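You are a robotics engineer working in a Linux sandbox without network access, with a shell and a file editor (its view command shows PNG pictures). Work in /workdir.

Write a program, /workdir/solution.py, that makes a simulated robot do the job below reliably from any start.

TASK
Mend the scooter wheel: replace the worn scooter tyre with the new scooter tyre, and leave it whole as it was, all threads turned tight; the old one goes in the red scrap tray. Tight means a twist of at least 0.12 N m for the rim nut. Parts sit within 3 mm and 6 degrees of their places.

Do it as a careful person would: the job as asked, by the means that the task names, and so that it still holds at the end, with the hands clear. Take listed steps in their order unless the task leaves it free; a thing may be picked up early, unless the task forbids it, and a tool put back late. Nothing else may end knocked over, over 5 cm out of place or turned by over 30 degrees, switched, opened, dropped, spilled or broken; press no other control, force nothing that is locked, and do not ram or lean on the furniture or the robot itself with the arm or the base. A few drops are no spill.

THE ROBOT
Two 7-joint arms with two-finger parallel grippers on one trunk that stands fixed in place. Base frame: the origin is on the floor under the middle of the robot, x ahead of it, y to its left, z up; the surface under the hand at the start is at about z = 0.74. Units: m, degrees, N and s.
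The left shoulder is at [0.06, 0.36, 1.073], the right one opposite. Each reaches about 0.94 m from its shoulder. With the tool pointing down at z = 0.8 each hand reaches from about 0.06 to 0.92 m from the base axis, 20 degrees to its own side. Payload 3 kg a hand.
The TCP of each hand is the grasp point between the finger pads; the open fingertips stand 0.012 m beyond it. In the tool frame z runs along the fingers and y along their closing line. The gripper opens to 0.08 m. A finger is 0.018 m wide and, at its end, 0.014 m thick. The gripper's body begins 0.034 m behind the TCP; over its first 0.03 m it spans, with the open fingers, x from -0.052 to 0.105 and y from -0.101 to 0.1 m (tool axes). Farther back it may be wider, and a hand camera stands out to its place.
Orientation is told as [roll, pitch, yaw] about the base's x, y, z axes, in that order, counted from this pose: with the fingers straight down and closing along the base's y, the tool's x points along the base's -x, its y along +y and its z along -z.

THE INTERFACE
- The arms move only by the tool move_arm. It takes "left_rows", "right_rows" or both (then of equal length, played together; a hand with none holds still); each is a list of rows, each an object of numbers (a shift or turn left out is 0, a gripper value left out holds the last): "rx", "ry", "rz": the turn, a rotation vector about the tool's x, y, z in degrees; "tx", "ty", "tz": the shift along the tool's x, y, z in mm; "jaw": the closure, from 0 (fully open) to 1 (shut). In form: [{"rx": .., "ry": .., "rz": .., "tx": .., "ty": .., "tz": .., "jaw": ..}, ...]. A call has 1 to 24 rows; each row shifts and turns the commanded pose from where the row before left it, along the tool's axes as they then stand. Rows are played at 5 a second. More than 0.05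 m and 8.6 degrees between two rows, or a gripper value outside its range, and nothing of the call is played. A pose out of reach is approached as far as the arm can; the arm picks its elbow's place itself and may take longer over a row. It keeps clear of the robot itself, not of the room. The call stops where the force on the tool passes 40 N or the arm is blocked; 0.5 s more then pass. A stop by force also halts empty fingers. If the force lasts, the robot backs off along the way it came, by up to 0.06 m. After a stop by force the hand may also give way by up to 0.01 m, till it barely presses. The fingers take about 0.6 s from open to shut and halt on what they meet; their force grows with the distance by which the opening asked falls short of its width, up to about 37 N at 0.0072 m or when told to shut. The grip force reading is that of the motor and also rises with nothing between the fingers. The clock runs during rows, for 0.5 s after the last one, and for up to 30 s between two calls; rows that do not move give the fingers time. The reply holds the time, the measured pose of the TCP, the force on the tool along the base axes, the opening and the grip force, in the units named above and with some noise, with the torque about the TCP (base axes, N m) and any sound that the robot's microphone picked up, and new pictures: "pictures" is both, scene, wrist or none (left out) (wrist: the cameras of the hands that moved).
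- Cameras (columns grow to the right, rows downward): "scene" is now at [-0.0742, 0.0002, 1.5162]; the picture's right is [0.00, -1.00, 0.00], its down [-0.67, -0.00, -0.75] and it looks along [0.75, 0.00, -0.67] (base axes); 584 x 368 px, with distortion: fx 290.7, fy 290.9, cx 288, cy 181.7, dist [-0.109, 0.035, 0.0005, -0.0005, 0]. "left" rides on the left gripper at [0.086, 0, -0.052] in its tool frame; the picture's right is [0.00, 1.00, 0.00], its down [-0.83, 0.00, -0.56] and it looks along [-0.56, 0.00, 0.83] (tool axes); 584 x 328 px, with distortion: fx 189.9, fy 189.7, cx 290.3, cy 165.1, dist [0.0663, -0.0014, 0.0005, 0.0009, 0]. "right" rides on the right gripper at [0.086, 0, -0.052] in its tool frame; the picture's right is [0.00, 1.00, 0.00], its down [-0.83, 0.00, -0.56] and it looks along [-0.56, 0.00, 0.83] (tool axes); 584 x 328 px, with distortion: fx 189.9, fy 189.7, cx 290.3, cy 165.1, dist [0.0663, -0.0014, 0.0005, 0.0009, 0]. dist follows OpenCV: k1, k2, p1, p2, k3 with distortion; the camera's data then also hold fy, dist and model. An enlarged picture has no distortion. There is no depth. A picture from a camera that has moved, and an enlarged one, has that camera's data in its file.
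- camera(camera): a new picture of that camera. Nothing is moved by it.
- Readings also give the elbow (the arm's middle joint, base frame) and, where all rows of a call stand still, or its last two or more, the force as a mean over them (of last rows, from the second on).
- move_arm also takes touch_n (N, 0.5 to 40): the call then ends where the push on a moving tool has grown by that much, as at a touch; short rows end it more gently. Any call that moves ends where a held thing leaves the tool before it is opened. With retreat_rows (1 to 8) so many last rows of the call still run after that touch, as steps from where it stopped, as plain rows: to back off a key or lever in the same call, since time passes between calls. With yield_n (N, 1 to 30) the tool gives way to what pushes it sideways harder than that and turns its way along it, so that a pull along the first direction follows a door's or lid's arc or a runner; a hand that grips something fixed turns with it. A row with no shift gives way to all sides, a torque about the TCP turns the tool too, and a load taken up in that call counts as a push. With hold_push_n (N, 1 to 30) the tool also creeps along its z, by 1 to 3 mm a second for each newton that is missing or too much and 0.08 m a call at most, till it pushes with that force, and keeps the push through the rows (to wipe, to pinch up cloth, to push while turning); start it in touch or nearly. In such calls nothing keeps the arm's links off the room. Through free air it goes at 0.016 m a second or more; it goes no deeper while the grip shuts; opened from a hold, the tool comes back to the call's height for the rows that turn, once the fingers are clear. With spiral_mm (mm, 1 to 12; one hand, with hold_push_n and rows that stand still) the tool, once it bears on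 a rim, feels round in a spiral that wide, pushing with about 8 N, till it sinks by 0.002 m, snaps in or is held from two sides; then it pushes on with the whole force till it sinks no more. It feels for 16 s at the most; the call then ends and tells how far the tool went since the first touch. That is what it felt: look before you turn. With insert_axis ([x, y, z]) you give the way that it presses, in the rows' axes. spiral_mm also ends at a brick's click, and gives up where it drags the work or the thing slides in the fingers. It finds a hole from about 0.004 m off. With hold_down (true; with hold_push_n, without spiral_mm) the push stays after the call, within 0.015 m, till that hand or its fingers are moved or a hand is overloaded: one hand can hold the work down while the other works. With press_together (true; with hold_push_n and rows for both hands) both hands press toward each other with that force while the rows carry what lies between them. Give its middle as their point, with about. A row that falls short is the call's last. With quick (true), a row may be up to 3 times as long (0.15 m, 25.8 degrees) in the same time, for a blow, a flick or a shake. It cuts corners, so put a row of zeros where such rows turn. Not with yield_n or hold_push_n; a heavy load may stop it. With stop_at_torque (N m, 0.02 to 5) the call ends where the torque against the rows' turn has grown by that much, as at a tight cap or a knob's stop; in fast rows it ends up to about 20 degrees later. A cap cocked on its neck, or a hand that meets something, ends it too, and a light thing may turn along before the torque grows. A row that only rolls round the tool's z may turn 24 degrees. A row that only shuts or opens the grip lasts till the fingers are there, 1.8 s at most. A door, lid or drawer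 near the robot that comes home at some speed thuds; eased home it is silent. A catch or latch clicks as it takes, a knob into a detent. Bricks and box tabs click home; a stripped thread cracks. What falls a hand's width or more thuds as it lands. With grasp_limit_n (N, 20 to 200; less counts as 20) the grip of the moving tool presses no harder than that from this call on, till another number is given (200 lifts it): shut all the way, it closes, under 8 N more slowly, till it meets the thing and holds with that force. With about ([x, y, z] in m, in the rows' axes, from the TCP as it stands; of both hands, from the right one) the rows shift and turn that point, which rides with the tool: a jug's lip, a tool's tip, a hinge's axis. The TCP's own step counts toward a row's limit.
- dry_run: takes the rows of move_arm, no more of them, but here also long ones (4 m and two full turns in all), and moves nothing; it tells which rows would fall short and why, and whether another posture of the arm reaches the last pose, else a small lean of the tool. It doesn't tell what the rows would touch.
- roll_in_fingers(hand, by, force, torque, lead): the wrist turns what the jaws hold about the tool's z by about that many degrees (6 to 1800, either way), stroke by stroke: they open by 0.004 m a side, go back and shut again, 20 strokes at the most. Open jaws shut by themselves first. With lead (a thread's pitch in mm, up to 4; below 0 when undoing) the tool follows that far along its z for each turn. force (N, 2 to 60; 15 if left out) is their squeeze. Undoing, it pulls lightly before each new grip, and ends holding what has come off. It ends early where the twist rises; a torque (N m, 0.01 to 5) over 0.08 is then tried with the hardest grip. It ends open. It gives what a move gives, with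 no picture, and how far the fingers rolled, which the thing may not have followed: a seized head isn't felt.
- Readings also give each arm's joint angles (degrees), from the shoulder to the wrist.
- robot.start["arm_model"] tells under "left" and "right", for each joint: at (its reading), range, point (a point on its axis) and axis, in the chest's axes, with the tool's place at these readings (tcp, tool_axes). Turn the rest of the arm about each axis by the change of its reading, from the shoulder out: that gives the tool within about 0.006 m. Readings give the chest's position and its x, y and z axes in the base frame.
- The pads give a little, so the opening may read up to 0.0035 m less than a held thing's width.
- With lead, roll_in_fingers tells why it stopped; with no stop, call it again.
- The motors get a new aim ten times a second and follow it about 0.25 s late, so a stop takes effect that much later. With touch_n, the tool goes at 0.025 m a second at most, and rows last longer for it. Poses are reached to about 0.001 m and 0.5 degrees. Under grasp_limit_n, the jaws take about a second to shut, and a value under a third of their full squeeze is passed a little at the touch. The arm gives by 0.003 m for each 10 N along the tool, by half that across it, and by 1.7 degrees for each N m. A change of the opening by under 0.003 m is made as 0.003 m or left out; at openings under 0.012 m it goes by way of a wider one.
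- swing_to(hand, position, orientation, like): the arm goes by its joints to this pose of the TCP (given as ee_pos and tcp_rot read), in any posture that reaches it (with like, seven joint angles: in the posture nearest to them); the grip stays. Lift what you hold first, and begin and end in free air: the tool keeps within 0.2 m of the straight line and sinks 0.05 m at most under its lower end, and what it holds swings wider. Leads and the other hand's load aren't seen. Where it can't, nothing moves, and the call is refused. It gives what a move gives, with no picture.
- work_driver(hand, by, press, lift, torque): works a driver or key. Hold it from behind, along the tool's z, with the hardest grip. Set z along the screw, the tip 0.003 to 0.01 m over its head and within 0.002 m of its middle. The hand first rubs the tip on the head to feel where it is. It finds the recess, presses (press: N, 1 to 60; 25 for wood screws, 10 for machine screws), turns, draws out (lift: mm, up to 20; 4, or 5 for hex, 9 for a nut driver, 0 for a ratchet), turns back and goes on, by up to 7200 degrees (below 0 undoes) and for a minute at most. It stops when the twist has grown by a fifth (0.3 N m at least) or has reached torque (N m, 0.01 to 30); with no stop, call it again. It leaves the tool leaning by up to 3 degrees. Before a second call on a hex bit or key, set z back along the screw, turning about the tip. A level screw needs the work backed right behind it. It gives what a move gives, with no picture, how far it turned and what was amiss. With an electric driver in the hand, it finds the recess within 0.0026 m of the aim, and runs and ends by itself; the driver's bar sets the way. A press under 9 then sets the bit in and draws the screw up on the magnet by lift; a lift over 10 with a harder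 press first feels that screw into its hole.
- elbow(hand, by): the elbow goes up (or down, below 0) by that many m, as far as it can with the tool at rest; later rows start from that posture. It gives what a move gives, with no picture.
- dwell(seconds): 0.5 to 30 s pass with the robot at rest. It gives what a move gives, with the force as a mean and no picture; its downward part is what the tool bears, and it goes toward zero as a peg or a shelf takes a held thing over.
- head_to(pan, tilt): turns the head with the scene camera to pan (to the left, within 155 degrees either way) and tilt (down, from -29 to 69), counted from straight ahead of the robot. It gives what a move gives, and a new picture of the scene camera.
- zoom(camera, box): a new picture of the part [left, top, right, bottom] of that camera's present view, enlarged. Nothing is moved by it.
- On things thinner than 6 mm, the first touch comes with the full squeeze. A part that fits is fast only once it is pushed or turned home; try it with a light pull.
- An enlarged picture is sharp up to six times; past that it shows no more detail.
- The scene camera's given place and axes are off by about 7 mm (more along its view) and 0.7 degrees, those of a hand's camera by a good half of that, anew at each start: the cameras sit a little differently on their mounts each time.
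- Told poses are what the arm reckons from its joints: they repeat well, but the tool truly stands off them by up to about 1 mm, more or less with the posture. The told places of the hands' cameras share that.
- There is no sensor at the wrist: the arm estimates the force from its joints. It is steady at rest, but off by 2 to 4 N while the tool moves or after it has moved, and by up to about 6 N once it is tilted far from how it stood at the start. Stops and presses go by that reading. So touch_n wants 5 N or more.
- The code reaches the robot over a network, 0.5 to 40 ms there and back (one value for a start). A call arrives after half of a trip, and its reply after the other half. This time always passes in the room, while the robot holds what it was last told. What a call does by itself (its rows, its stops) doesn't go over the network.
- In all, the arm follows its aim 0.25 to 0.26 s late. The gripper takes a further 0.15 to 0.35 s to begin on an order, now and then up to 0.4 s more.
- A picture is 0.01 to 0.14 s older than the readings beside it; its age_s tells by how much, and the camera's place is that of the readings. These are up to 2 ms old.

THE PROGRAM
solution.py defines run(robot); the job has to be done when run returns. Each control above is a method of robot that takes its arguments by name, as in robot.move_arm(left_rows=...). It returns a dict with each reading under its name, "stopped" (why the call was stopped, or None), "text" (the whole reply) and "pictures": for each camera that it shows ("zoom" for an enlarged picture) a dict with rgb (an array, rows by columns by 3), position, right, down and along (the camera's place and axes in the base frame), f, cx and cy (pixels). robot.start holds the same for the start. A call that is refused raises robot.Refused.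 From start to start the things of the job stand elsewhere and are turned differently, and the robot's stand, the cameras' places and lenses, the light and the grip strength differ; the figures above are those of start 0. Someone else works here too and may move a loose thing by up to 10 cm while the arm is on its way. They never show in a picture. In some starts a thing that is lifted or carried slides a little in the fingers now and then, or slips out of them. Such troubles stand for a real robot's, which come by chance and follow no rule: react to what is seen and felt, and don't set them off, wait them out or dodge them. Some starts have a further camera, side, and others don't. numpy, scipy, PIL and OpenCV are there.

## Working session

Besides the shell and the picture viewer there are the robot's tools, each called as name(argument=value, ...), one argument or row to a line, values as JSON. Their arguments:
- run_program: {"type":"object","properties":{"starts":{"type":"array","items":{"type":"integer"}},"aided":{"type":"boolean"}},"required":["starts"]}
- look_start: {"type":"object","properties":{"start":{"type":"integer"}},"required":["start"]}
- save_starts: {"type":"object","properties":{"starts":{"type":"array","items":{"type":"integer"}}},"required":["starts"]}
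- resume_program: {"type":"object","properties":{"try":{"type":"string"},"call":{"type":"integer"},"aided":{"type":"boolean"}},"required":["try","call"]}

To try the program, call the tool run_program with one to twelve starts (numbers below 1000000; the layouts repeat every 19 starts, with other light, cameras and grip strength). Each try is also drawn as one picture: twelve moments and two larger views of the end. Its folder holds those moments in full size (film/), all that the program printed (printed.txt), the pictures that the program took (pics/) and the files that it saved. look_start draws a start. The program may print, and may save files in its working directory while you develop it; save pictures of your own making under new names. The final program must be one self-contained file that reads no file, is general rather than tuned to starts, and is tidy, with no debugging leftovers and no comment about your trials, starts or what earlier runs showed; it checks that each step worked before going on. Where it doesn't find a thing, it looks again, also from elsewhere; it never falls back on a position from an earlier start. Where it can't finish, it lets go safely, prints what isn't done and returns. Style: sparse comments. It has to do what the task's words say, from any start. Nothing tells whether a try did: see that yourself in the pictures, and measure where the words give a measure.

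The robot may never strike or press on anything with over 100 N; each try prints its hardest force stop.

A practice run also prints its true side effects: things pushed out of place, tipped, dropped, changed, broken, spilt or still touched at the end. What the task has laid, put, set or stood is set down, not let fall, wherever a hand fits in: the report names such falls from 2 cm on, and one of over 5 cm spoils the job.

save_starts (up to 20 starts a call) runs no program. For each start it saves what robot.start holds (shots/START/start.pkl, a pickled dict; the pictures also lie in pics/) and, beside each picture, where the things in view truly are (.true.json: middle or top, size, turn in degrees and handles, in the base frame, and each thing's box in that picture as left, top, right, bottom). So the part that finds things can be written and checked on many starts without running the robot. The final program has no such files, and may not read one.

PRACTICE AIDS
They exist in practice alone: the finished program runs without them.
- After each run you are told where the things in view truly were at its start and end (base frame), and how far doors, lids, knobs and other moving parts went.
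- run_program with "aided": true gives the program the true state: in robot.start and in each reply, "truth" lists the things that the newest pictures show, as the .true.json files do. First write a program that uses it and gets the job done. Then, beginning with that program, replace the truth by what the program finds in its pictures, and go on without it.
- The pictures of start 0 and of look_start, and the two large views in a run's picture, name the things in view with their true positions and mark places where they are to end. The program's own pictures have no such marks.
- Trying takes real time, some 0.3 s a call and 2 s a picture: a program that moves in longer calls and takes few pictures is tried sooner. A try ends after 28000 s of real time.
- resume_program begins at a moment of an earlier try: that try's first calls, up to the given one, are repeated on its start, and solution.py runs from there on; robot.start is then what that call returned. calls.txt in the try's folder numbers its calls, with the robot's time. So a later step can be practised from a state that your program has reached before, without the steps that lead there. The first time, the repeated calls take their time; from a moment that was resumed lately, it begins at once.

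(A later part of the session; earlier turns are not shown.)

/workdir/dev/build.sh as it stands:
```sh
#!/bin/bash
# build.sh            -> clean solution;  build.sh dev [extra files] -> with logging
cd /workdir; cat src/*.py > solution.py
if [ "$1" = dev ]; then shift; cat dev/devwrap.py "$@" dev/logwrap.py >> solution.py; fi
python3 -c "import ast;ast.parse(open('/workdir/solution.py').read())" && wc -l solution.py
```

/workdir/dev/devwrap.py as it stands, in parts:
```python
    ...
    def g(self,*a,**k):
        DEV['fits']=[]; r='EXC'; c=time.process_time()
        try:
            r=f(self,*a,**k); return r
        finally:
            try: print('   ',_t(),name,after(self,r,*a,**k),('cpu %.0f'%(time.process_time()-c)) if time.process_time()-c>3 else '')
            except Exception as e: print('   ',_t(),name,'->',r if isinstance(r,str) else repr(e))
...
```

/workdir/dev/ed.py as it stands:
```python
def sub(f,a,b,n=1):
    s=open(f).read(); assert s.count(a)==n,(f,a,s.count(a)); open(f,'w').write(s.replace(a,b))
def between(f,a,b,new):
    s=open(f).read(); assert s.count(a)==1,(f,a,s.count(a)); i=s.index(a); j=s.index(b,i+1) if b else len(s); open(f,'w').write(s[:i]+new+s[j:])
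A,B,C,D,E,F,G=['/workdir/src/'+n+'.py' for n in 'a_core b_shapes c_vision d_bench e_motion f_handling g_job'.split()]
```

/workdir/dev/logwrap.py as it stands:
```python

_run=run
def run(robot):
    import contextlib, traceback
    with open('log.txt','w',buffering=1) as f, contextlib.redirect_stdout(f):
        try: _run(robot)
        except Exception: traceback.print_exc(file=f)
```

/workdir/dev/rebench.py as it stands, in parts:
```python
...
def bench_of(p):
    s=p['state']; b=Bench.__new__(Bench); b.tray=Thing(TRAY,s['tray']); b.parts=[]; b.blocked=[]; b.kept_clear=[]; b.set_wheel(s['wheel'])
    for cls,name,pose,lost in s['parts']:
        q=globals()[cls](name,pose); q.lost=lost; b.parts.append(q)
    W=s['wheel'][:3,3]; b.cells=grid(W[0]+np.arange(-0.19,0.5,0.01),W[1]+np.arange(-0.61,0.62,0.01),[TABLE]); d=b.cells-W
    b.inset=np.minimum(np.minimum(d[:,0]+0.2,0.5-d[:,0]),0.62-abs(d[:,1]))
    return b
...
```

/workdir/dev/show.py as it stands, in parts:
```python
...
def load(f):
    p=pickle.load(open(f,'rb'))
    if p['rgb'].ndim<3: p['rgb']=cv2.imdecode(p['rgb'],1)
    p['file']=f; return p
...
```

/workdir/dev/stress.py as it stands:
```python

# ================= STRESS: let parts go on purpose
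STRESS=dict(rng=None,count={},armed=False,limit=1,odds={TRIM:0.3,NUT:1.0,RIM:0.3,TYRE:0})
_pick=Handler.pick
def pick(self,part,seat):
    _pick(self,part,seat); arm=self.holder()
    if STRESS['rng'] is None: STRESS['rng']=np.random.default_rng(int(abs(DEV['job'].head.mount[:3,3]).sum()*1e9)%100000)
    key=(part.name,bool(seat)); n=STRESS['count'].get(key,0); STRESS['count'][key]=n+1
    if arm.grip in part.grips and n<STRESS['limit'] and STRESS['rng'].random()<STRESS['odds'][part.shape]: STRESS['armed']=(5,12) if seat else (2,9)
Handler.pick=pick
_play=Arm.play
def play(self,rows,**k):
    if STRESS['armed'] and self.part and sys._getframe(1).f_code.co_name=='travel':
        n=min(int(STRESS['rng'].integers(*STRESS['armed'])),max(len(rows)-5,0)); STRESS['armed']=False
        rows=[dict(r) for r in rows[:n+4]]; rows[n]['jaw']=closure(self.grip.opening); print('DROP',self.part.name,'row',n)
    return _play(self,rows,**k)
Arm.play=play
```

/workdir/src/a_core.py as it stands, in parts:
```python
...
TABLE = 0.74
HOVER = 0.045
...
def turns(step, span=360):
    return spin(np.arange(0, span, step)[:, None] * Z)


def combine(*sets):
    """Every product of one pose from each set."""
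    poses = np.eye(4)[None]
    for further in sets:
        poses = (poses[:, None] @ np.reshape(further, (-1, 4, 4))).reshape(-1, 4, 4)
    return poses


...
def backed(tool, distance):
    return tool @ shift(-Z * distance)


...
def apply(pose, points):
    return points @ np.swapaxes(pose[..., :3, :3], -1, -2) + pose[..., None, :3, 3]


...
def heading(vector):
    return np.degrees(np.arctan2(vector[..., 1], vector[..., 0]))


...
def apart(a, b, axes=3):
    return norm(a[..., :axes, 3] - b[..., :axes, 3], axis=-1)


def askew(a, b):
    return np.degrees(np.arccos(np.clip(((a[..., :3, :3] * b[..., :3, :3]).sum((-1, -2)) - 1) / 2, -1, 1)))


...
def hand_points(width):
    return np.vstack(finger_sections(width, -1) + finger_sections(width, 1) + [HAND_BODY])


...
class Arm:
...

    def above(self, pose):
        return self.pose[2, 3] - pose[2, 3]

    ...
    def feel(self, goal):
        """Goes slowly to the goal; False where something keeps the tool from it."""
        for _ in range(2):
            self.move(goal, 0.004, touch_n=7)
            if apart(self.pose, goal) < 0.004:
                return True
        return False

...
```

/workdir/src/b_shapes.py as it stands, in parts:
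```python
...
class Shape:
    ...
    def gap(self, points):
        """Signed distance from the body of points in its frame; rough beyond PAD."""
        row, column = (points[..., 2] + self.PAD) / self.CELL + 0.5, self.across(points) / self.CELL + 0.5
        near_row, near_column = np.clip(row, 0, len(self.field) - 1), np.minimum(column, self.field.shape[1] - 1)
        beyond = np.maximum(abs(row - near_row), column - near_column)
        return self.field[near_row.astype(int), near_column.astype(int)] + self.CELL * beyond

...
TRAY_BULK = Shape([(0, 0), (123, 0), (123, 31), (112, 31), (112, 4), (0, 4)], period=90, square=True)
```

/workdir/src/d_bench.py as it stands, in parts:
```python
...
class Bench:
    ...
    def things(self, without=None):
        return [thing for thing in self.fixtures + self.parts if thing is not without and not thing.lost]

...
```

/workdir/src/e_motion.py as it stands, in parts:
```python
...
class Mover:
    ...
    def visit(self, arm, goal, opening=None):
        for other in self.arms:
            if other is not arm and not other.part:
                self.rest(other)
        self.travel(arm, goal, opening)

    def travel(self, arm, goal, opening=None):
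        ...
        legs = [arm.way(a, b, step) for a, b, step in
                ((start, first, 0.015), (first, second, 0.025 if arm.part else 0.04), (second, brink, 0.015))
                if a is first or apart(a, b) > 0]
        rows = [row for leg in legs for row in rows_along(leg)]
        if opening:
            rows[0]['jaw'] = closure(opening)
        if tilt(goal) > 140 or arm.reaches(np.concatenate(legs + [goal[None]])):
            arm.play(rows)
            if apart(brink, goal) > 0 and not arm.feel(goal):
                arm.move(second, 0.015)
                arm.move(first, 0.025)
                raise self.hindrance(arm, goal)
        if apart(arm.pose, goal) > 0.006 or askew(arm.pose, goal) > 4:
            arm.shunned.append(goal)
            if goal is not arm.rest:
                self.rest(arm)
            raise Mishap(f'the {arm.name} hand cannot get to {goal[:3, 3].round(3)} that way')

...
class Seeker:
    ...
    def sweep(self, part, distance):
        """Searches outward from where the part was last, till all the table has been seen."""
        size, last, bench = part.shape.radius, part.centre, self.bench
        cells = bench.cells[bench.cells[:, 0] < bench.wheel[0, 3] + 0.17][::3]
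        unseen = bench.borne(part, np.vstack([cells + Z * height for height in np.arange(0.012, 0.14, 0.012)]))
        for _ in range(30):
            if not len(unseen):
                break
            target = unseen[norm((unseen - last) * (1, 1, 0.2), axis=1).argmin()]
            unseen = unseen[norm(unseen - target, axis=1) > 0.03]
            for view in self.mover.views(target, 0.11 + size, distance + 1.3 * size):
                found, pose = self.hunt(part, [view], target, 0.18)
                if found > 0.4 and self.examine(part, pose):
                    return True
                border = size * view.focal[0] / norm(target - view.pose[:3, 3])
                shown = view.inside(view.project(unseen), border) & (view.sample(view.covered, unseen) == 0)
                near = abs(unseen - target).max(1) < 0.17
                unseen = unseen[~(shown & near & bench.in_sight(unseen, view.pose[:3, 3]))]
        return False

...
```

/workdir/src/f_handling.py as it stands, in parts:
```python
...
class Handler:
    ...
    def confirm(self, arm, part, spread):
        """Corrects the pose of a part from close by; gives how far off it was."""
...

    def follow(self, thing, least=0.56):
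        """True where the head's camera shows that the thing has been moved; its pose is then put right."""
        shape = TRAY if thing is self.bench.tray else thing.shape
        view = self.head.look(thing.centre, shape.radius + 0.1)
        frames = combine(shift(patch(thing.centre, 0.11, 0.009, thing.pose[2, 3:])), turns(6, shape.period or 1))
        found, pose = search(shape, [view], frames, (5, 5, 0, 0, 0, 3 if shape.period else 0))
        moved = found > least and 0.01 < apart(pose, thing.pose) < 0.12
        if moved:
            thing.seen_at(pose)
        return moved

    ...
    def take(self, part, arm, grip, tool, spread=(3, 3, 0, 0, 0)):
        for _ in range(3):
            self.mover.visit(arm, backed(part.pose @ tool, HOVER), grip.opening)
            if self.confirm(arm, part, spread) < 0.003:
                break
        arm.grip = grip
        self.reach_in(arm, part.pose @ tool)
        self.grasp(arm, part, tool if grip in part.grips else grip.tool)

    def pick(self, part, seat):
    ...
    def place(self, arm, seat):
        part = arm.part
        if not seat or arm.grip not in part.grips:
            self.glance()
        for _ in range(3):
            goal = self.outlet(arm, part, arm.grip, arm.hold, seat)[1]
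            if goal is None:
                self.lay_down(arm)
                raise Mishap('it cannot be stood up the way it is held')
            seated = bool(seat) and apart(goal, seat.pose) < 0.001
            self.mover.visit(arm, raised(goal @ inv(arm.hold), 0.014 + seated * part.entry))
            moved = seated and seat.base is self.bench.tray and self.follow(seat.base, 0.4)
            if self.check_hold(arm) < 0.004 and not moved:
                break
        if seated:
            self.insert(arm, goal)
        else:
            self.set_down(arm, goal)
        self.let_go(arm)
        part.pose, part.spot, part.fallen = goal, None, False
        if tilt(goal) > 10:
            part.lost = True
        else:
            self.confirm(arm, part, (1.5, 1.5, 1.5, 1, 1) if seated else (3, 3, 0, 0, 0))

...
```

```bash
cd /workdir && awk '/nut 3: it slipped/{f=1} f' runs/033_start526/log.txt | grep -v 'follow\|hunt' | sed 's/: the force on the tool changed by as much as was asked; the comma[n]*/ touch/; s/rim nut /n/' | cut -c1-190 | head -112
```

```text
n3: it slipped out of the fingers
n3: found at [ 0.69  -0.226  0.751], tilted by 179 degrees
    [386] find err [-0.1  0.1 -0.4] tilt 179/180 cpu 6
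    [386] choose n3 right lean 150 usual False tilt 31 spare 0.229 cost 9.7 risk 0.0 
    [402] confirm #42 n3 [0.85] [ 0.6894 -0.2257  0.7616] err [-0.5  0.2 -0.4] tilt 179/180 
       [405] call 156 feel  ) touch [0.67, -0.224, 0.7763] [-0.7, -0.5, 1.1]
       [406] call 157 feel  ) touch [0.6696, -0.2237, 0.776] [-0.5, -1.3, 2.2]
n3: something is in the way
n3: found at [ 0.691 -0.225  0.75 ], tilted by 179 degrees
    [431] find err [-0.1  0.7 -0.7] tilt 179/180 cpu 5
    [431] choose n3 right lean 150 usual False tilt 31 spare 0.220 cost 9.8 risk 0.0 
    [441] confirm #49 n3 [0.61] [ 0.676  -0.2297  0.7613] err [ 1.1  2.2 -0.7] tilt 179/0 
    [442] confirm #50 n3 [0.62] [ 0.6774 -0.2306  0.7613] err [ 2.5  1.4 -0.7] tilt 179/0 
       [445] call 177 feel  ) touch [0.6635, -0.2279, 0.7802] [0.4, -1.5, 1.8]
       [446] call 178 feel  ) touch [0.6633, -0.2269, 0.7792] [0.3, -3.4, 1.7]
       [447] call 179 feel  ) touch [0.6632, -0.2272, 0.7799] [-0.2, -2.4, 1.0]
n3: something is in the way
n3: found at [ 0.691 -0.225  0.75 ], tilted by 179 degrees
    [472] find err [-0.   0.7 -0.7] tilt 179/180 cpu 5
    [472] choose n3 right lean 150 usual False tilt 31 spare 0.228 cost 9.7 risk 0.0 
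    [489] confirm #57 n3 [0.89] [ 0.6906 -0.2255  0.7613] err [-0.3  0.5 -0.7] tilt 179/180 
       [492] call 198 feel  ) touch [0.6758, -0.2377, 0.7747] [1.2, -0.2, 0.8]
    [495] grasp r [ 0.6841 -0.2315  0.7563] lean 30 twist 164 w 0.0167 F [-1.   0.2  1.6] 
n3: something is in the way
n3: something is in the way
n3: something is in the way
n3: something is in the way
n3: something is in the way
    [564] check_hold #76 [0.21, 0.33, 0.22, 0.26, 0.25, 0.33, 0.26, 0.34] change 0.0 hold [ 0.  0. -0.] err [ -6.7   3.9 -14.2] tilt 120/60 
    [569] set_down off [-0.1 -0.2 -2.6] r [ 0.6368 -0.4741  0.7595] lean 30 twist -64 w 0.0161 F [-1.1 -2.1 -0.5] 
n3: found at [ 0.638 -0.471  0.748], tilted by 96 degrees
    [584] find err [-0.2 -0.2 -0.7] tilt 96/96 cpu 4
    [584] choose n3 right lean 50 usual False tilt 46 spare 0.282 cost 5.8 risk 0.0 
    [591] confirm #83 n3 [0.82] [ 0.6466 -0.4774  0.7495] err [-0.7 -0.6 -0.7] tilt 96/96 
n3: something is in the way
n3: found at [ 0.638 -0.471  0.748], tilted by 96 degrees
    [616] find err [-0.5 -0.2 -1. ] tilt 96/96 cpu 4
    [616] choose n3 right lean 70 usual False tilt 26 spare 0.270 cost 5.9 risk 0.0 
    [625] confirm #90 n3 [0.83] [ 0.6471 -0.477   0.7492] err [-0.2 -0.2 -1. ] tilt 96/96 
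    [630] grasp r [ 0.6319 -0.4673  0.7562] lean 27 twist -67 w 0.0163 F [-0.6 -2.5 -0.7] 
    [644] check_hold #94 [0.46, 0.57, 0.71, 0.8, 0.81, 0.89, 0.64, 0.75] change 0.7 hold [-0.5  0.4  0.3] err [-0.1 -0.3 -0.3] tilt 24/23 
    [649] set_down off [-0.1  0.7 -0.8] r [ 0.6292 -0.2582  0.7625] lean 46 twist 79 w 0.0163 F [-1.1 -2.3 -0.7] 
n3: found at [ 0.694 -0.224  0.75 ], tilted by 179 degrees
    [663] find err [ 0.   0.4 -0.8] tilt 179/180 cpu 5
    [663] choose n3 right lean 150 usual False tilt 31 spare 0.223 cost 9.8 risk 0.0 
    [675] confirm #98 n3 [0.76] [ 0.6957 -0.2225  0.7612] err [ 1.8  1.6 -0.8] tilt 179/180 
    [680] grasp r [ 0.6886 -0.2265  0.7563] lean 31 twist -30 w 0.0176 F [ 0.  -1.5  0.9] 
    [694] check_hold #102 [0.66, 0.74, 0.68, 0.73, 0.63, 0.7, 0.79, 0.78] change 4.5 hold [ 3.1  0.6 -3.1] err [-1.1  0.1  2.4] tilt 95/94 
    [700] check_hold #103 [0.61, 0.7, 0.63, 0.69, 0.7, 0.71, 0.75, 0.76] change 0.9 hold [ 2.8  0.5 -2.3] err [-0.6 -1.   0.9] tilt 120/120 
       [703] call 336 lower  ) touch [0.6315, -0.2655, 0.7618] [-1.1, -1.9, 0.0]
       [705] call 337 lower  ) touch [0.6317, -0.2661, 0.7616] [-1.7, -1.8, 0.9]
    [705] set_down off [-0.3  0.4  2.9] r [ 0.6317 -0.2661  0.7616] lean 30 twist 51 w 0.0176 F [-1.7 -1.8  0.9] 
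n3: found at [ 0.628 -0.263  0.751], tilted by 179 degrees
    [717] find  cpu 5
    [717] choose n3 right lean 150 usual False tilt 30 spare 0.101 cost 9.4 risk 0.0 cpu 4
    [728] confirm #107 n3 [0.88] [ 0.628  -0.2621  0.7618]  
       [732] call 351 feel  ) touch [0.6415, -0.2532, 0.7718] [0.0, -3.0, 1.9]
       [733] call 352 feel  ) touch [0.6412, -0.2534, 0.7717] [-1.7, -2.8, 1.9]
n3: something is in the way
n3: found at [ 0.629 -0.262  0.75 ], tilted by 180 degrees
    [756] find  cpu 5
    [756] choose n3 right lean 150 usual False tilt 30 spare 0.199 cost 9.3 risk 0.0 cpu 4
    [766] confirm #114 n3 [0.83] [ 0.6285 -0.2623  0.7613]  
       [769] call 369 feel  ) touch [0.63, -0.2418, 0.7772] [-1.1, -0.6, 1.5]
       [770] call 370 feel  ) touch [0.6305, -0.2419, 0.7771] [-2.1, -1.5, 0.4]
n3: something is in the way
the n3 could not be brought to its place; going on for now
    [781] confirm #118 n4 [0.93] [ 0.7157 -0.0455  0.8245] err [-0.3  0.5  0.5] tilt 0/0 
    [849] grasp r [ 0.7152 -0.0459  0.8564] lean 0 twist -131 w 0.0145 F [1.  0.8 0.6] 
    [860] check_hold #122 [0.93, 0.91] change 1.0 hold [-0.1  0.2  1. ] err [ 0.   0.8 -0. ] tilt 0/1 
    [864] set_down off [-0.5 -0.3 -0.2] r [ 0.7292 -0.2298  0.7653] lean 0 twist 4 w 0.0145 F [-0.7 -1.7  2.2] 
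    [866] confirm #123 n4 [0.9] [ 0.7285 -0.2299  0.74  ] err [-0.5  0.1  0. ] tilt 0/0 
done: take off the rim nuts
    [866] choose outer rim half right lean 0 usual True tilt 0 spare 0.068 cost 4.6 risk 0.0 
    [870] confirm #124 outer rim half [0.71] [ 0.7404 -0.0693  0.808 ] err [-0.6 -0.3  0. ] tilt 0/0 
    [876] grasp r [ 0.7405 -0.0694  0.8385] lean 0 twist 22 w 0.0297 F [-0.8  0.5 -0.2] 
MISLED outer rim half tray true [ 0.7968 -0.3992] believed [ 0.8945 -0.3964]
       [888] call 418 feel  ) touch [0.6793, -0.35, 0.799] [-0.9, -0.1, -0.5]
       [889] call 419 feel  ) touch [0.6794, -0.3497, 0.799] [-1.1, -0.6, -0.7]
outer rim half: something is in the way
    [901] check_hold #131 [0.65, 0.65] change 3.9 hold [-0.3  0.3  3.9] err [-0.2  0.3  0. ] tilt 0/0 
       [905] call 429 lower  ) touch [0.6806, 0.1205, 0.7742] [-0.5, -1.1, 0.5]
    [905] set_down off [ 0.7  0.5 -0.2] r [0.6806 0.1205 0.7742] lean 0 twist 7 w 0.0295 F [-0.5 -1.1  0.5] 
    [907] confirm #132 outer rim half [0.81] [0.681  0.1214 0.74  ] err [-0.   0.4  0. ] tilt 0/0 
done: take off the outer rim half
n3: found at [ 0.629 -0.262  0.75 ], tilted by 179 degrees
    [924] find  cpu 5
    [924] choose n3 right lean 150 usual False tilt 30 spare 0.261 cost 9.4 risk 0.0 cpu 4
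    [932] confirm #140 n3 [0.85] [ 0.6284 -0.2622  0.7614]  
    [938] grasp r [ 0.6219 -0.2569  0.7562] lean 30 twist 84 w 0.0176 F [ 0.3 -1.9 -0.5] 
    [949] check_hold #145 [0.66, 0.75, 0.82, 0.8, 0.58, 0.56, 0.62, 0.78] change 1.8 hold [ 1.7  0.3 -0.6] err [-1.  -0.5 -0.5] tilt 120/120 
       [954] call 459 lower  ) touch [0.6456, -0.2603, 0.7623] [0.5, 1.5, 0.2]
    [954] set_down off [ 0.7  0.4 -0.1] r [ 0.6456 -0.2603  0.7623] lean 30 twist 6 w 0.0176 F [0.5 1.5 0.2] 
n3: found at [ 0.646 -0.263  0.749], tilted by 93 degrees
    [965] find err [-0.9 -0.2 -0.5] tilt 93/96 cpu 5
    [965] choose n3 right lean 90 usual False tilt 3 spare 0.196 cost 8.4 risk 0.0 
    [972] confirm #149 n3 [0.8] [ 0.641 -0.273  0.749] err [-1.  -0.3 -0.5] tilt 93/96 
    [977] grasp r [ 0.6467 -0.2632  0.757 ] lean 3 twist 9 w 0.0176 F [ 0.3 -2.5 -0.4] 
    [984] check_hold #154 [0.53, 0.58, 0.6, 0.65, 0.72, 0.87, 0.59, 0.65] change 3.4 hold [ 0.8  0.1 -1.4] err [-1.5 -1.8  1.6] tilt 101/98 
       [988] call 483 lower  ) touch [0.6458, -0.2584, 0.7576] [-1.2, 0.8, 2.1]
    [988] set_down off [-0.   0.4  2.2] r [ 0.6458 -0.2584  0.7576] lean 0 twist 5 w 0.0176 F [-1.2  0.8  2.1] 
n3: found at [ 0.608 -0.245  0.751], tilted by 0 degrees
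    [999] find err [ 0.1 -0.1  0. ] tilt 0/0 cpu 5
    [999] choose worn tyre right lean 20 usual True tilt 20 spare 0.039 cost 0.7 risk 0.0 
    [1008] confirm #158 worn tyre [0.79] [ 0.74   -0.0696  0.77  ] err [-1.  -0.6  0. ] tilt 0/0 
    [1018] grasp r [ 0.7403 -0.0705  0.821 ] lean 20 twist 25 w 0.0728 F [ 0.5 -2.1 -0.7] 
    [1027] check_hold #160 [0.76, 0.76] change 0.6 hold [-0.4  0.2 -0.5] err [-0.6 -0.4 -0.2] tilt 0/0 
    [1034] insert off [ 0.2 -0.1  2.7] r [ 0.802  -0.3997  0.7978] lean 20 twist 51 w 0.0730 F [-1.4 -1.7 -5.8] 
    [1036] confirm #161 worn tyre [0.91] [ 0.8016 -0.3988  0.7439] err [-0.4  0.  -0.1] tilt 0/0 
done: put the worn tyre in the scrap tray
    [1036] choose new tyre left lean 20 usual True tilt 20 spare 0.034 cost 1.2 risk 0.0 
    [1046] confirm #162 new tyre [0.92] [0.8089 0.323  0.74  ] err [-0.1  1.   0. ] tilt 0/0 
```

```bash
cd /workdir && grep -v 'hunt' runs/033_start522/log.txt | sed 's/: the force on the tool changed by as much as was asked; the comma[n]*/ touch/; s/rim nut /n/' | cut -c1-170 > /tmp/l.txt; grep -A9 'MISLED wheel trim' /tmp/l.txt; echo; grep -A20 'MISLED outer' /tmp/l.txt
```

```text
MISLED wheel trim tray true [ 0.8478 -0.2005] believed [ 0.8758 -0.2645]
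       [60] call 34 travel  : the held thing left the tool; the commanded pose is now the measu [0.754, 0.0373, 0.9089] [-0.2, -1.0, 1.8]
wheel trim: it slipped out of the fingers
wheel trim: found at [0.759 0.057 0.837], tilted by 32 degrees
    [76] find err [-0.6 -1.2  0.4] tilt 32/32 cpu 15
    [76] choose wheel trim left lean -20 usual False tilt 12 spare 0.042 cost 4.1 risk 0.0 
    [85] confirm #17 wheel trim [0.72] [0.764  0.0681 0.8187] err [-0.5 -0.6  0.4] tilt 32/32 
    [91] grasp l [0.7553 0.0458 0.8571] lean 12 twist -43 w 0.0326 F [ 0.6 -0.4  1.5] 
    [94] follow #18 tray [0.7] True off 0 at [ 0.8485 -0.2003] 
    [94] follow #19 new tyre [0.36] False off 2 at [0.7944 0.461 ] 

MISLED outer rim half new tyre true [0.7923 0.4607] believed [0.7409 0.3815]
       [549] call 221 feel   touch [0.821, 0.5395, 0.8243] [0.9, -1.6, 1.3]
       [550] call 222 feel   touch [0.8207, 0.5397, 0.8238] [-0.5, -0.1, -1.3]
outer rim half: something is in the way
    [556] follow #64 tray [0.7] False off 0 at [ 0.8485 -0.2003] 
    [556] follow #65 new tyre [0.17] False off 157 at [0.7409 0.3815] 
    [556] follow #66 wheel trim [0.11] False off 139 at [0.7207 0.6419] 
       [566] call 230 lower   touch [0.7895, 0.13, 0.8633] [3.0, -5.1, 1.0]
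outer rim half: it cannot be stood up the way it is held
    [573] follow #67 tray [0.74] False off 0 at [ 0.8485 -0.2003] 
    [573] follow #68 new tyre [0.88] True off 0 at [0.7926 0.461 ] 
    [573] follow #69 wheel trim [0.86] False off 0 at [0.7207 0.6419] 
outer rim half: found at [0.789 0.13  0.842], tilted by 0 degrees
    [591] find err [ 0.3 -0.7  0. ] tilt 0/0 cpu 17
    [591] choose outer rim half left lean 0 usual True tilt 0 spare 0.043 cost 4.3 risk 0.0 
    [602] confirm #73 outer rim half [0.73] [0.7893 0.1298 0.828 ] err [ 0.3 -1.2  0. ] tilt 0/0 
    [608] grasp l [0.7895 0.1297 0.8581] lean 0 twist 9 w 0.0296 F [ 0.7 -2.4  2.3] 
    [612] follow #74 tray [0.7] False off 0 at [ 0.8485 -0.2003] 
    [612] follow #75 new tyre [0.13] False off 90 at [0.7926 0.461 ] 
    [612] follow #76 wheel trim [0.11] False off 133 at [0.7207 0.6419] 
    [620] check_hold #77 [0.7, 0.71] change 0.9 hold [ 0.4  0.1 -0.8] err [-0.5 -0.3  0.8] tilt 0/1 
```

```bash
cd /workdir && cat > /tmp/t.py <<'EOF'
__name__='x'; exec(open('/workdir/dev/mc.py').read())
np.set_printoptions(precision=3)
d='runs/033_start526/'
for n,at in ((42,[0.67,-0.224,0.7763]),(50,[0.6635,-0.2279,0.7802]),(57,[0.6758,-0.2377,0.7747]),(107,[0.6415,-0.2532,0.7718]),(114,[0.63,-0.2418,0.7772])):
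    p=load(glob.glob(d+'%03d_*'%n)[0]); q=load(glob.glob(d+'%03d_*'%(n+1))[0]); b=bench_of(p); b.tray.shape=TRAY_BULK
    nut=[x for x in b.parts if x.name=='rim nut 3'][0]; after=[x for x in bench_of(q).parts if x.name=='rim nut 3'][0].pose
    turn=after@inv(nut.pose) if n!=57 else np.eye(4)
    print(n,'turned by %.0f'%heading(turn[:3,0]))
    for label,T in (('planned',p['pose'].copy()),('after look',turn@p['pose'])):
        if label!='planned': T[:3,3]=at
        else: T=backed(T,-0.022)
        H=hand_points(0.026); P=apply(T,H); out=[]
        for t in b.things(nut): g=t.gap(P); out.append((round(1000*float(g.min())),getattr(t,'name','fixture'),H[g.argmin()].tolist()))
        print('   ',label,'table %.0f'%(1000*(P[:,2].min()-TABLE)),sorted(out)[:2])
EOF
python3 /tmp/t.py
```

```text
42 turned by -25
    planned table 21 [(6, 'rim nut 1', [-0.0045, 0.013, 0.012]), (15, 'fixture', [-0.009, 0.027999999999999997, -0.005])]
    after look table 21 [(0, 'worn tyre', [0.02, -0.09, -0.034]), (4, 'rim nut 1', [-0.0045, 0.013, 0.012])]
50 turned by -16
    planned table 22 [(9, 'rim nut 1', [0.0, -0.013, 0.012]), (11, 'worn tyre', [-0.02, 0.09, -0.034])]
    after look table 25 [(1, 'worn tyre', [-0.01, 0.09, -0.034]), (11, 'rim nut 1', [0.0, 0.013, 0.012])]
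57 turned by 0
    planned table 21 [(6, 'rim nut 1', [-0.0045, 0.013, 0.012]), (16, 'fixture', [-0.009, 0.032, -0.014])]
    after look table 20 [(1, 'rim nut 1', [-0.0045, -0.013, 0.012]), (9, 'fixture', [-0.009, 0.027999999999999997, -0.005])]
107 turned by 18
    planned table 22 [(6, 'worn tyre', [-0.033, 0.104, -0.07]), (10, 'fixture', [-0.009, -0.027999999999999997, -0.005])]
    after look table 17 [(8, 'fixture', [-0.009, -0.027999999999999997, -0.005]), (26, 'rim nut 1', [-0.052, 0.0, -0.043])]
114 turned by -11
    planned table 21 [(10, 'worn tyre', [-0.033, -0.104, -0.07]), (20, 'rim nut 1', [-0.009, -0.026, 0.012])]
    after look table 22 [(18, 'rim nut 1', [-0.009, -0.026, 0.004]), (19, 'fixture', [0.009, -0.026, 0.012])]
```

```bash
cd /workdir && cat > /tmp/e.py <<'EOF'
exec(open('/workdir/dev/ed.py').read())
sub(F,"def follow(self, thing, least=0.56):","def follow(self, thing):")
sub(F,"found > least and","found > 0.4 and")
sub(F,"self.follow(seat.base, 0.4)","self.follow(seat.base)")
sub(E,"if apart(brink, goal) > 0 and not arm.feel(goal):","if apart(brink, goal) > 0 and arm.at(brink) and not arm.feel(goal):")
sub(E,"if apart(arm.pose, goal) > 0.006 or askew(arm.pose, goal) > 4:","if not arm.at(goal):")
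sub(A,"""    def above(self, pose):
""","""    def at(self, pose):
        return apart(self.pose, pose) < 0.006 and askew(self.pose, pose) < 4

    def above(self, pose):
""")
sub(F,"""            self.mover.visit(arm, backed(part.pose @ tool, HOVER), grip.opening)
            if self.confirm(arm, part, spread) < 0.003:
                break
""","""            self.mover.visit(arm, backed(part.pose @ tool, HOVER), grip.opening)
            off = self.confirm(arm, part, spread)
            tools = combine(turns(grip.step), tool)
            tool = tools[askew(part.pose @ tools, arm.pose).argmin()]
            if off < 0.003:
                break
""")
EOF
python3 /tmp/e.py; awk 'length>120{print FILENAME": "FNR}' src/*.py; python3 dev/mock2.py 9 | tail -3; dev/build.sh dev dev/stress.py
```

```text
press on the wheel trim 911
see that the worn tyre still lies in the tray 915
[-0.2 -0.6  0. ] [0.48 0.64 0.  ]
1689 solution.py
```

run_program(
  starts=[531,532,533,534,535,536,537,538,539,541,545,549],
  aided=true,
)

```text
start 531: the program ran to its end; ended at 486 s after 243 calls; force stops 0; side effects: none; picture: runs/034_start531/film.png
truly, at the start (base frame, m): new scooter tyre middle [0.748, 0.33, 0.765], turned -121.0 degrees; outer rim half middle [0.74, 0.03, 0.822], turned -90.0 degrees; wheel trim middle [0.74, 0.03, 0.852], turned -90.0 degrees; worn scooter tyre middle [0.74, 0.03, 0.795], turned -90.0 degrees; red scrap tray top [0.8, -0.3, 0.744], turned -90.0 degrees
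truly, at the end (base frame, m): new scooter tyre middle [0.748, 0.33, 0.765], turned -121.0 degrees; outer rim half middle [0.74, 0.03, 0.822], turned -90.0 degrees; rim nut middle [0.716, 0.054, 0.835], turned -90.0 degrees; wheel trim middle [0.74, 0.03, 0.853], turned -96.0 degrees; worn scooter tyre middle [0.74, 0.03, 0.795], turned -90.0 degrees; red scrap tray top [0.8, -0.3, 0.744], turned -90.0 degrees

start 532: the program ran to its end; ended at 2060 s after 1152 calls; force stops 1, the hardest at 40 N; side effects: none; picture: runs/034_start532/film.png
truly, at the start (base frame, m): new scooter tyre middle [0.746, 0.354, 0.765], turned 102.0 degrees; outer rim half middle [0.74, 0.03, 0.822], turned -90.0 degrees; wheel trim middle [0.74, 0.03, 0.852], turned -90.0 degrees; worn scooter tyre middle [0.74, 0.03, 0.795], turned -90.0 degrees; red scrap tray top [0.8, -0.3, 0.744], turned -90.0 degrees; scrap tray middle [0.8, -0.3, 0.754], turned -90.0 degrees
truly, at the end (base frame, m): new scooter tyre middle [0.741, 0.03, 0.795], turned 21.0 degrees; outer rim half middle [0.74, 0.031, 0.822], turned 90.0 degrees; wheel trim middle [0.74, 0.03, 0.852], turned -90.0 degrees; worn scooter tyre middle [0.797, -0.301, 0.769], turned -150.0 degrees; red scrap tray top [0.8, -0.3, 0.744], turned -90.0 degrees

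start 533: the program ran to its end; ended at 1816 s after 1047 calls; force stops 0; side effects: none; picture: runs/034_start533/film.png
truly, at the start (base frame, m): new scooter tyre middle [0.82, 0.436, 0.765], turned -175.0 degrees; outer rim half middle [0.74, 0.08, 0.822], turned -90.0 degrees; wheel trim middle [0.74, 0.08, 0.852], turned -90.0 degrees; worn scooter tyre middle [0.74, 0.08, 0.795], turned -90.0 degrees; red scrap tray top [0.8, -0.25, 0.744], turned -90.0 degrees; scrap tray middle [0.8, -0.25, 0.754], turned -90.0 degrees
truly, at the end (base frame, m): new scooter tyre middle [0.74, 0.08, 0.795], turned 176.0 degrees; outer rim half middle [0.739, 0.079, 0.822], turned -90.0 degrees; wheel trim middle [0.74, 0.08, 0.852], turned -89.0 degrees; worn scooter tyre middle [0.802, -0.249, 0.769], turned -148.0 degrees; red scrap tray top [0.8, -0.25, 0.744], turned -90.0 degrees

start 534: the program ran to its end; ended at 1562 s after 875 calls; force stops 0; side effects: none; picture: runs/034_start534/film.png
truly, at the start (base frame, m): new scooter tyre middle [0.751, 0.294, 0.765], turned -179.0 degrees; outer rim half middle [0.74, 0.03, 0.822], turned -90.0 degrees; wheel trim middle [0.74, 0.03, 0.852], turned -90.0 degrees; worn scooter tyre middle [0.74, 0.03, 0.795], turned -90.0 degrees; red scrap tray top [0.8, -0.3, 0.744], turned -90.0 degrees; scrap tray middle [0.8, -0.3, 0.754], turned -90.0 degrees
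truly, at the end (base frame, m): new scooter tyre middle [0.74, 0.03, 0.795], turned 40.0 degrees; outer rim half middle [0.74, 0.031, 0.822], turned -90.0 degrees; wheel trim middle [0.74, 0.03, 0.852], turned -90.0 degrees; worn scooter tyre middle [0.799, -0.301, 0.769], turned -150.0 degrees; red scrap tray top [0.8, -0.3, 0.744], turned -90.0 degrees

start 535: the program ran to its end; ended at 1578 s after 893 calls; force stops 0; side effects: none; picture: runs/034_start535/film.png
truly, at the start (base frame, m): new scooter tyre middle [0.805, 0.585, 0.765], turned 64.0 degrees; outer rim half middle [0.79, 0.13, 0.822], turned -90.0 degrees; wheel trim middle [0.79, 0.13, 0.852], turned -90.0 degrees; worn scooter tyre middle [0.79, 0.13, 0.795], turned -90.0 degrees; red scrap tray top [0.85, -0.2, 0.744], turned -90.0 degrees; scrap tray middle [0.85, -0.2, 0.754], turned -90.0 degrees
truly, at the end (base frame, m): new scooter tyre middle [0.79, 0.13, 0.795], turned 48.0 degrees; outer rim half middle [0.791, 0.13, 0.822], turned -90.0 degrees; wheel trim middle [0.79, 0.13, 0.852], turned 145.0 degrees; worn scooter tyre middle [0.848, -0.201, 0.769], turned -150.0 degrees; red scrap tray top [0.85, -0.2, 0.744], turned -90.0 degrees

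start 536: the program ran to its end; ended at 1896 s after 1058 calls; force stops 0; side effects: none; picture: runs/034_start536/film.png
truly, at the start (base frame, m): new scooter tyre middle [0.788, 0.395, 0.765], turned 51.0 degrees; outer rim half middle [0.74, 0.03, 0.822], turned -90.0 degrees; wheel trim middle [0.74, 0.03, 0.852], turned -90.0 degrees; worn scooter tyre middle [0.74, 0.03, 0.795], turned -90.0 degrees; red scrap tray top [0.8, -0.3, 0.744], turned -90.0 degrees; scrap tray middle [0.8, -0.3, 0.754], turned -90.0 degrees
truly, at the end (base frame, m): new scooter tyre middle [0.74, 0.03, 0.795], turned -60.0 degrees; outer rim half middle [0.74, 0.029, 0.822], turned -90.0 degrees; wheel trim middle [0.74, 0.03, 0.852], turned -65.0 degrees; worn scooter tyre middle [0.798, -0.302, 0.769], turned -148.0 degrees; red scrap tray top [0.8, -0.3, 0.744], turned -90.0 degrees

start 537: the program ran to its end; ended at 1863 s after 956 calls; force stops 0; side effects: none; picture: runs/034_start537/film.png
truly, at the start (base frame, m): new scooter tyre middle [0.779, 0.171, 0.765], turned -19.0 degrees; outer rim half middle [0.74, -0.07, 0.822], turned -90.0 degrees; wheel trim middle [0.74, -0.07, 0.852], turned -90.0 degrees; worn scooter tyre middle [0.74, -0.07, 0.795], turned -90.0 degrees; red scrap tray top [0.8, -0.4, 0.744], turned -90.0 degrees
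truly, at the end (base frame, m): new scooter tyre middle [0.74, -0.069, 0.795], turned -103.0 degrees; outer rim half middle [0.74, -0.07, 0.822], turned -89.0 degrees; rim nut middle [0.764, -0.094, 0.835], turned -32.0 degrees; rim nut middle [0.764, -0.046, 0.835], turned 116.0 degrees; rim nut middle [0.852, -0.111, 0.751], turned -12.0 degrees; rim nut middle [0.716, -0.094, 0.835], turned -8.0 degrees; wheel trim middle [0.641, -0.599, 0.762], turned -90.0 degrees; worn scooter tyre middle [0.8, -0.399, 0.769], turned -90.0 degrees; red scrap tray top [0.8, -0.401, 0.744], turned -90.0 degrees

start 538: the program ran to its end; ended at 1501 s after 847 calls; force stops 0; side effects: none; picture: runs/034_start538/film.png
truly, at the start (base frame, m): new scooter tyre middle [0.802, 0.398, 0.765], turned 157.0 degrees; outer rim half middle [0.74, 0.08, 0.822], turned -90.0 degrees; wheel trim middle [0.74, 0.08, 0.852], turned -90.0 degrees; worn scooter tyre middle [0.74, 0.08, 0.795], turned -90.0 degrees; red scrap tray top [0.8, -0.25, 0.744], turned -90.0 degrees
truly, at the end (base frame, m): new scooter tyre middle [0.74, 0.08, 0.795], turned 142.0 degrees; outer rim half middle [0.74, 0.08, 0.822], turned -90.0 degrees; wheel trim middle [0.74, 0.08, 0.852], turned -91.0 degrees; worn scooter tyre middle [0.798, -0.25, 0.769], turned -147.0 degrees; red scrap tray top [0.8, -0.25, 0.744], turned -90.0 degrees

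start 539: the program ran to its end; ended at 1882 s after 1064 calls; force stops 0; side effects: none; picture: runs/034_start539/film.png
truly, at the start (base frame, m): new scooter tyre middle [0.819, 0.401, 0.765], turned -59.0 degrees; outer rim half middle [0.74, -0.02, 0.822], turned -90.0 degrees; wheel trim middle [0.74, -0.02, 0.852], turned -90.0 degrees; worn scooter tyre middle [0.74, -0.02, 0.795], turned -90.0 degrees; red scrap tray top [0.8, -0.35, 0.744], turned -90.0 degrees; scrap tray middle [0.8, -0.35, 0.754], turned -90.0 degrees
truly, at the end (base frame, m): new scooter tyre middle [0.741, -0.02, 0.795], turned -155.0 degrees; outer rim half middle [0.74, -0.02, 0.822], turned -90.0 degrees; wheel trim middle [0.74, -0.02, 0.852], turned -90.0 degrees; worn scooter tyre middle [0.799, -0.35, 0.769], turned -153.0 degrees; red scrap tray top [0.8, -0.35, 0.744], turned -90.0 degrees

start 541: the program ran to its end; ended at 1646 s after 912 calls; force stops 0; side effects: none; picture: runs/034_start541/film.png
truly, at the start (base frame, m): new scooter tyre middle [0.792, 0.461, 0.765], turned -66.0 degrees; outer rim half middle [0.79, 0.13, 0.822], turned -90.0 degrees; wheel trim middle [0.79, 0.13, 0.852], turned -90.0 degrees; worn scooter tyre middle [0.79, 0.13, 0.795], turned -90.0 degrees; red scrap tray top [0.85, -0.2, 0.744], turned -90.0 degrees; scrap tray middle [0.85, -0.2, 0.754], turned -90.0 degrees
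truly, at the end (base frame, m): new scooter tyre middle [0.79, 0.13, 0.795], turned -102.0 degrees; outer rim half middle [0.791, 0.131, 0.822], turned -90.0 degrees; wheel trim middle [0.79, 0.13, 0.852], turned -90.0 degrees; worn scooter tyre middle [0.85, -0.199, 0.769], turned -147.0 degrees; red scrap tray top [0.85, -0.2, 0.744], turned -90.0 degrees

start 545: the program ran to its end; ended at 1914 s after 1107 calls; force stops 0; side effects: none; picture: runs/034_start545/film.png
truly, at the start (base frame, m): new scooter tyre middle [0.809, 0.322, 0.765], turned -141.0 degrees; outer rim half middle [0.74, -0.07, 0.822], turned -90.0 degrees; wheel trim middle [0.74, -0.07, 0.852], turned -90.0 degrees; worn scooter tyre middle [0.74, -0.07, 0.795], turned -90.0 degrees; red scrap tray top [0.8, -0.4, 0.744], turned -90.0 degrees
truly, at the end (base frame, m): new scooter tyre middle [0.74, -0.07, 0.795], turned 123.0 degrees; outer rim half middle [0.74, -0.07, 0.822], turned -90.0 degrees; wheel trim middle [0.74, -0.07, 0.852], turned -90.0 degrees; worn scooter tyre middle [0.802, -0.4, 0.769], turned -90.0 degrees; red scrap tray top [0.8, -0.403, 0.744], turned -89.0 degrees

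start 549: the program ran to its end; ended at 1833 s after 1009 calls; force stops 0; side effects: none; picture: runs/034_start549/film.png
truly, at the start (base frame, m): new scooter tyre middle [0.752, 0.293, 0.765], turned 20.0 degrees; outer rim half middle [0.74, -0.02, 0.822], turned -90.0 degrees; wheel trim middle [0.74, -0.02, 0.852], turned -90.0 degrees; worn scooter tyre middle [0.74, -0.02, 0.795], turned -90.0 degrees; red scrap tray top [0.8, -0.35, 0.744], turned -90.0 degrees; scrap tray middle [0.8, -0.35, 0.754], turned -90.0 degrees
truly, at the end (base frame, m): new scooter tyre middle [0.741, -0.02, 0.795], turned -118.0 degrees; outer rim half middle [0.74, -0.02, 0.822], turned -90.0 degrees; wheel trim middle [0.74, -0.02, 0.852], turned -161.0 degrees; worn scooter tyre middle [0.801, -0.349, 0.769], turned -156.0 degrees; red scrap tray top [0.8, -0.35, 0.744], turned -90.0 degrees
```

```bash
cd /workdir && cl(){ sed 's/: the force on the tool changed by as much as was asked; the comma[n]*/ touch/; s/rim nut /n/' | cut -c1-170; }; sed -n 7,34p runs/034_start531/log.txt | cl; echo ...; tail -5 runs/034_start531/log.txt | cl; echo; grep -v 'follow\|hunt' runs/034_start532/log.txt | grep -B7 -A4 -m1 'passed its limit' | cl; echo; grep -v 'follow\|hunt\|turn_to\|confirm' runs/034_start537/log.txt | tail -14 | cl
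```

```text
done: find the wheel, the new tyre and the tray
    [37] choose wheel trim left lean 0 usual True tilt 0 spare 0.052 cost 4.6 risk 0.0 
    [45] confirm #11 wheel trim [0.82] [0.7404 0.0297 0.83  ] err [ 0.4 -0.3  0. ] tilt 0/0 
    [52] grasp l [0.7402 0.0299 0.8723] lean 0 twist 71 w 0.0330 F [0.3 1.4 0.7] 
       [54] call 32 pick ['heard: pop']  [0.7402, 0.0292, 0.8929] [-0.5, -0.1, -1.9]
    [54] follow #12 tray [0.46] False off 6 at [ 0.8604 -0.3132] 
    [54] follow #13 new tyre [0.62] False off 2 at [0.8205 0.3387] 
       [59] call 36 feel   touch [0.7196, 0.2001, 0.8321] [-1.0, 0.1, 1.0]
       [60] call 37 feel   touch [0.7197, 0.1997, 0.8319] [0.2, -0.6, -1.9]
wheel trim: something is in the way
    [64] follow #14 tray [0.49] True off 0 at [ 0.8327 -0.3072] 
    [64] follow #15 new tyre [0.64] False off 2 at [0.8205 0.3387] 
       [73] call 43 lower  ) touch [0.7401, 0.0288, 0.8736] [-0.3, 0.3, 0.8]
wheel trim: it cannot be stood up the way it is held
    [82] follow #16 tray [0.49] True off 0 at [ 0.8622 -0.3071] 
    [82] follow #17 new tyre [0.63] False off 2 at [0.8205 0.3387] 
    [87] hunt #18 n1 at [0.7397 0.0195 0.848 ] -> 0.82 [0.739  0.0282 0.8527] tilt 0 cpu 7
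    [99] hunt #20 n2 at [0.739  0.0282 0.8527] -> 0.78 [0.7399 0.0296 0.8527] tilt 0 cpu 8
wheel trim: found at [0.74  0.03  0.853], tilted by 0 degrees
    [99] find err [-0.1 -0.4 -0.3] tilt 0/0 cpu 16
    [99] choose wheel trim left lean 0 usual True tilt 0 spare 0.051 cost 4.5 risk 0.0 
    [108] confirm #21 wheel trim [0.75] [0.74   0.0289 0.8307] err [ 0.  -1.1 -0.3] tilt 0/0 
    [113] grasp l [0.7403 0.0291 0.8732] lean 0 twist -29 w 0.0330 F [-0.2 -0.7  1.1] 
    [115] follow #22 tray [0.48] True off 0 at [ 0.8332 -0.3071] 
    [115] follow #23 new tyre [0.6] False off 2 at [0.8205 0.3387] 
       [121] call 66 feel   touch [0.7195, 0.1987, 0.8295] [-0.6, 0.5, -0.7]
       [122] call 67 feel   touch [0.7191, 0.1985, 0.8262] [-1.7, -1.1, -1.9]
wheel trim: something is in the way
...
stopped: the wheel trim could not be brought to its place
not done: take off the wheel trim; take off the rim nuts; take off the outer rim half; put the worn tyre in the scrap tray; fit the new tyre; fit the outer rim half; fit 
    [470] follow #80 tray [0.48] True off 0 at [ 0.8621 -0.3073] 
    [470] follow #81 new tyre [0.61] False off 2 at [0.8205 0.3387] 
       [478] call 239 lower  ) touch [0.7405, 0.0292, 0.8766] [-0.6, -0.1, 0.0]

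    [1100] choose none 
    [1100] choose none 
n1: the jaws could not get round it, so it was pushed aside
n1: found at [0.638 0.105 0.751], tilted by 96 degrees
    [1127] find err [ 0.2 -1.4  2.3] tilt 96/96 cpu 4
    [1127] choose n1 left lean 120 usual False tilt 28 spare 0.233 cost 8.7 risk 0.0 
    [1134] confirm #148 n1 [0.89] [0.6274 0.1026 0.7525] err [-0.4  0.6  2.3] tilt 96/96 
       [1138] call 533 feel  : the force on the tool passed its limit at 40 N (the readings are  [0.6318, 0.1077, 0.7616] [0.3, 0.2, 1.1]
    [1139] grasp l [0.6312 0.1076 0.7616] lean 28 twist -85 w 0.0173 F [0.1 0.5 0.9] 
    [1149] check_hold #152 [0.63, 0.64, 0.55, 0.61, 0.68, 0.68, 0.85, 0.85] change 4.5 hold [-1.8 -0.1  4.1] err [-0.1  0.1 -0.4] tilt 95/95 
    [1153] check_hold #153 [0.6, 0.51, 0.57, 0.6, 0.68, 0.7, 0.84, 0.86] change 0.5 hold [-1.4  0.   3.9] err [ 0.3 -0.6  0. ] tilt 95/95 
       [1157] call 546 lower   touch [0.7427, 0.2552, 0.7616] [0.4, 0.6, -0.1]

    [1768] choose none 
    [1768] choose none 
n4: the jaws could not get round it, so it was pushed aside
n4: found at [ 0.853 -0.11   0.751], tilted by 0 degrees
    [1801] find err [1.5 0.8 0. ] tilt 0/0 cpu 6
    [1801] choose none 
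    [1801] choose none 
the n4 lies where no hand can take it; going on for now
n4: found at [ 0.854 -0.11   0.754], tilted by 0 degrees
    [1852] find err [2.  0.6 2.5] tilt 0/0 cpu 4
    [1852] choose none 
    [1852] choose none 
stopped: the n4 lies where no hand can take it
not done: fit and tighten the rim nuts; press on the wheel trim; see that the worn tyre still lies in the tray
```

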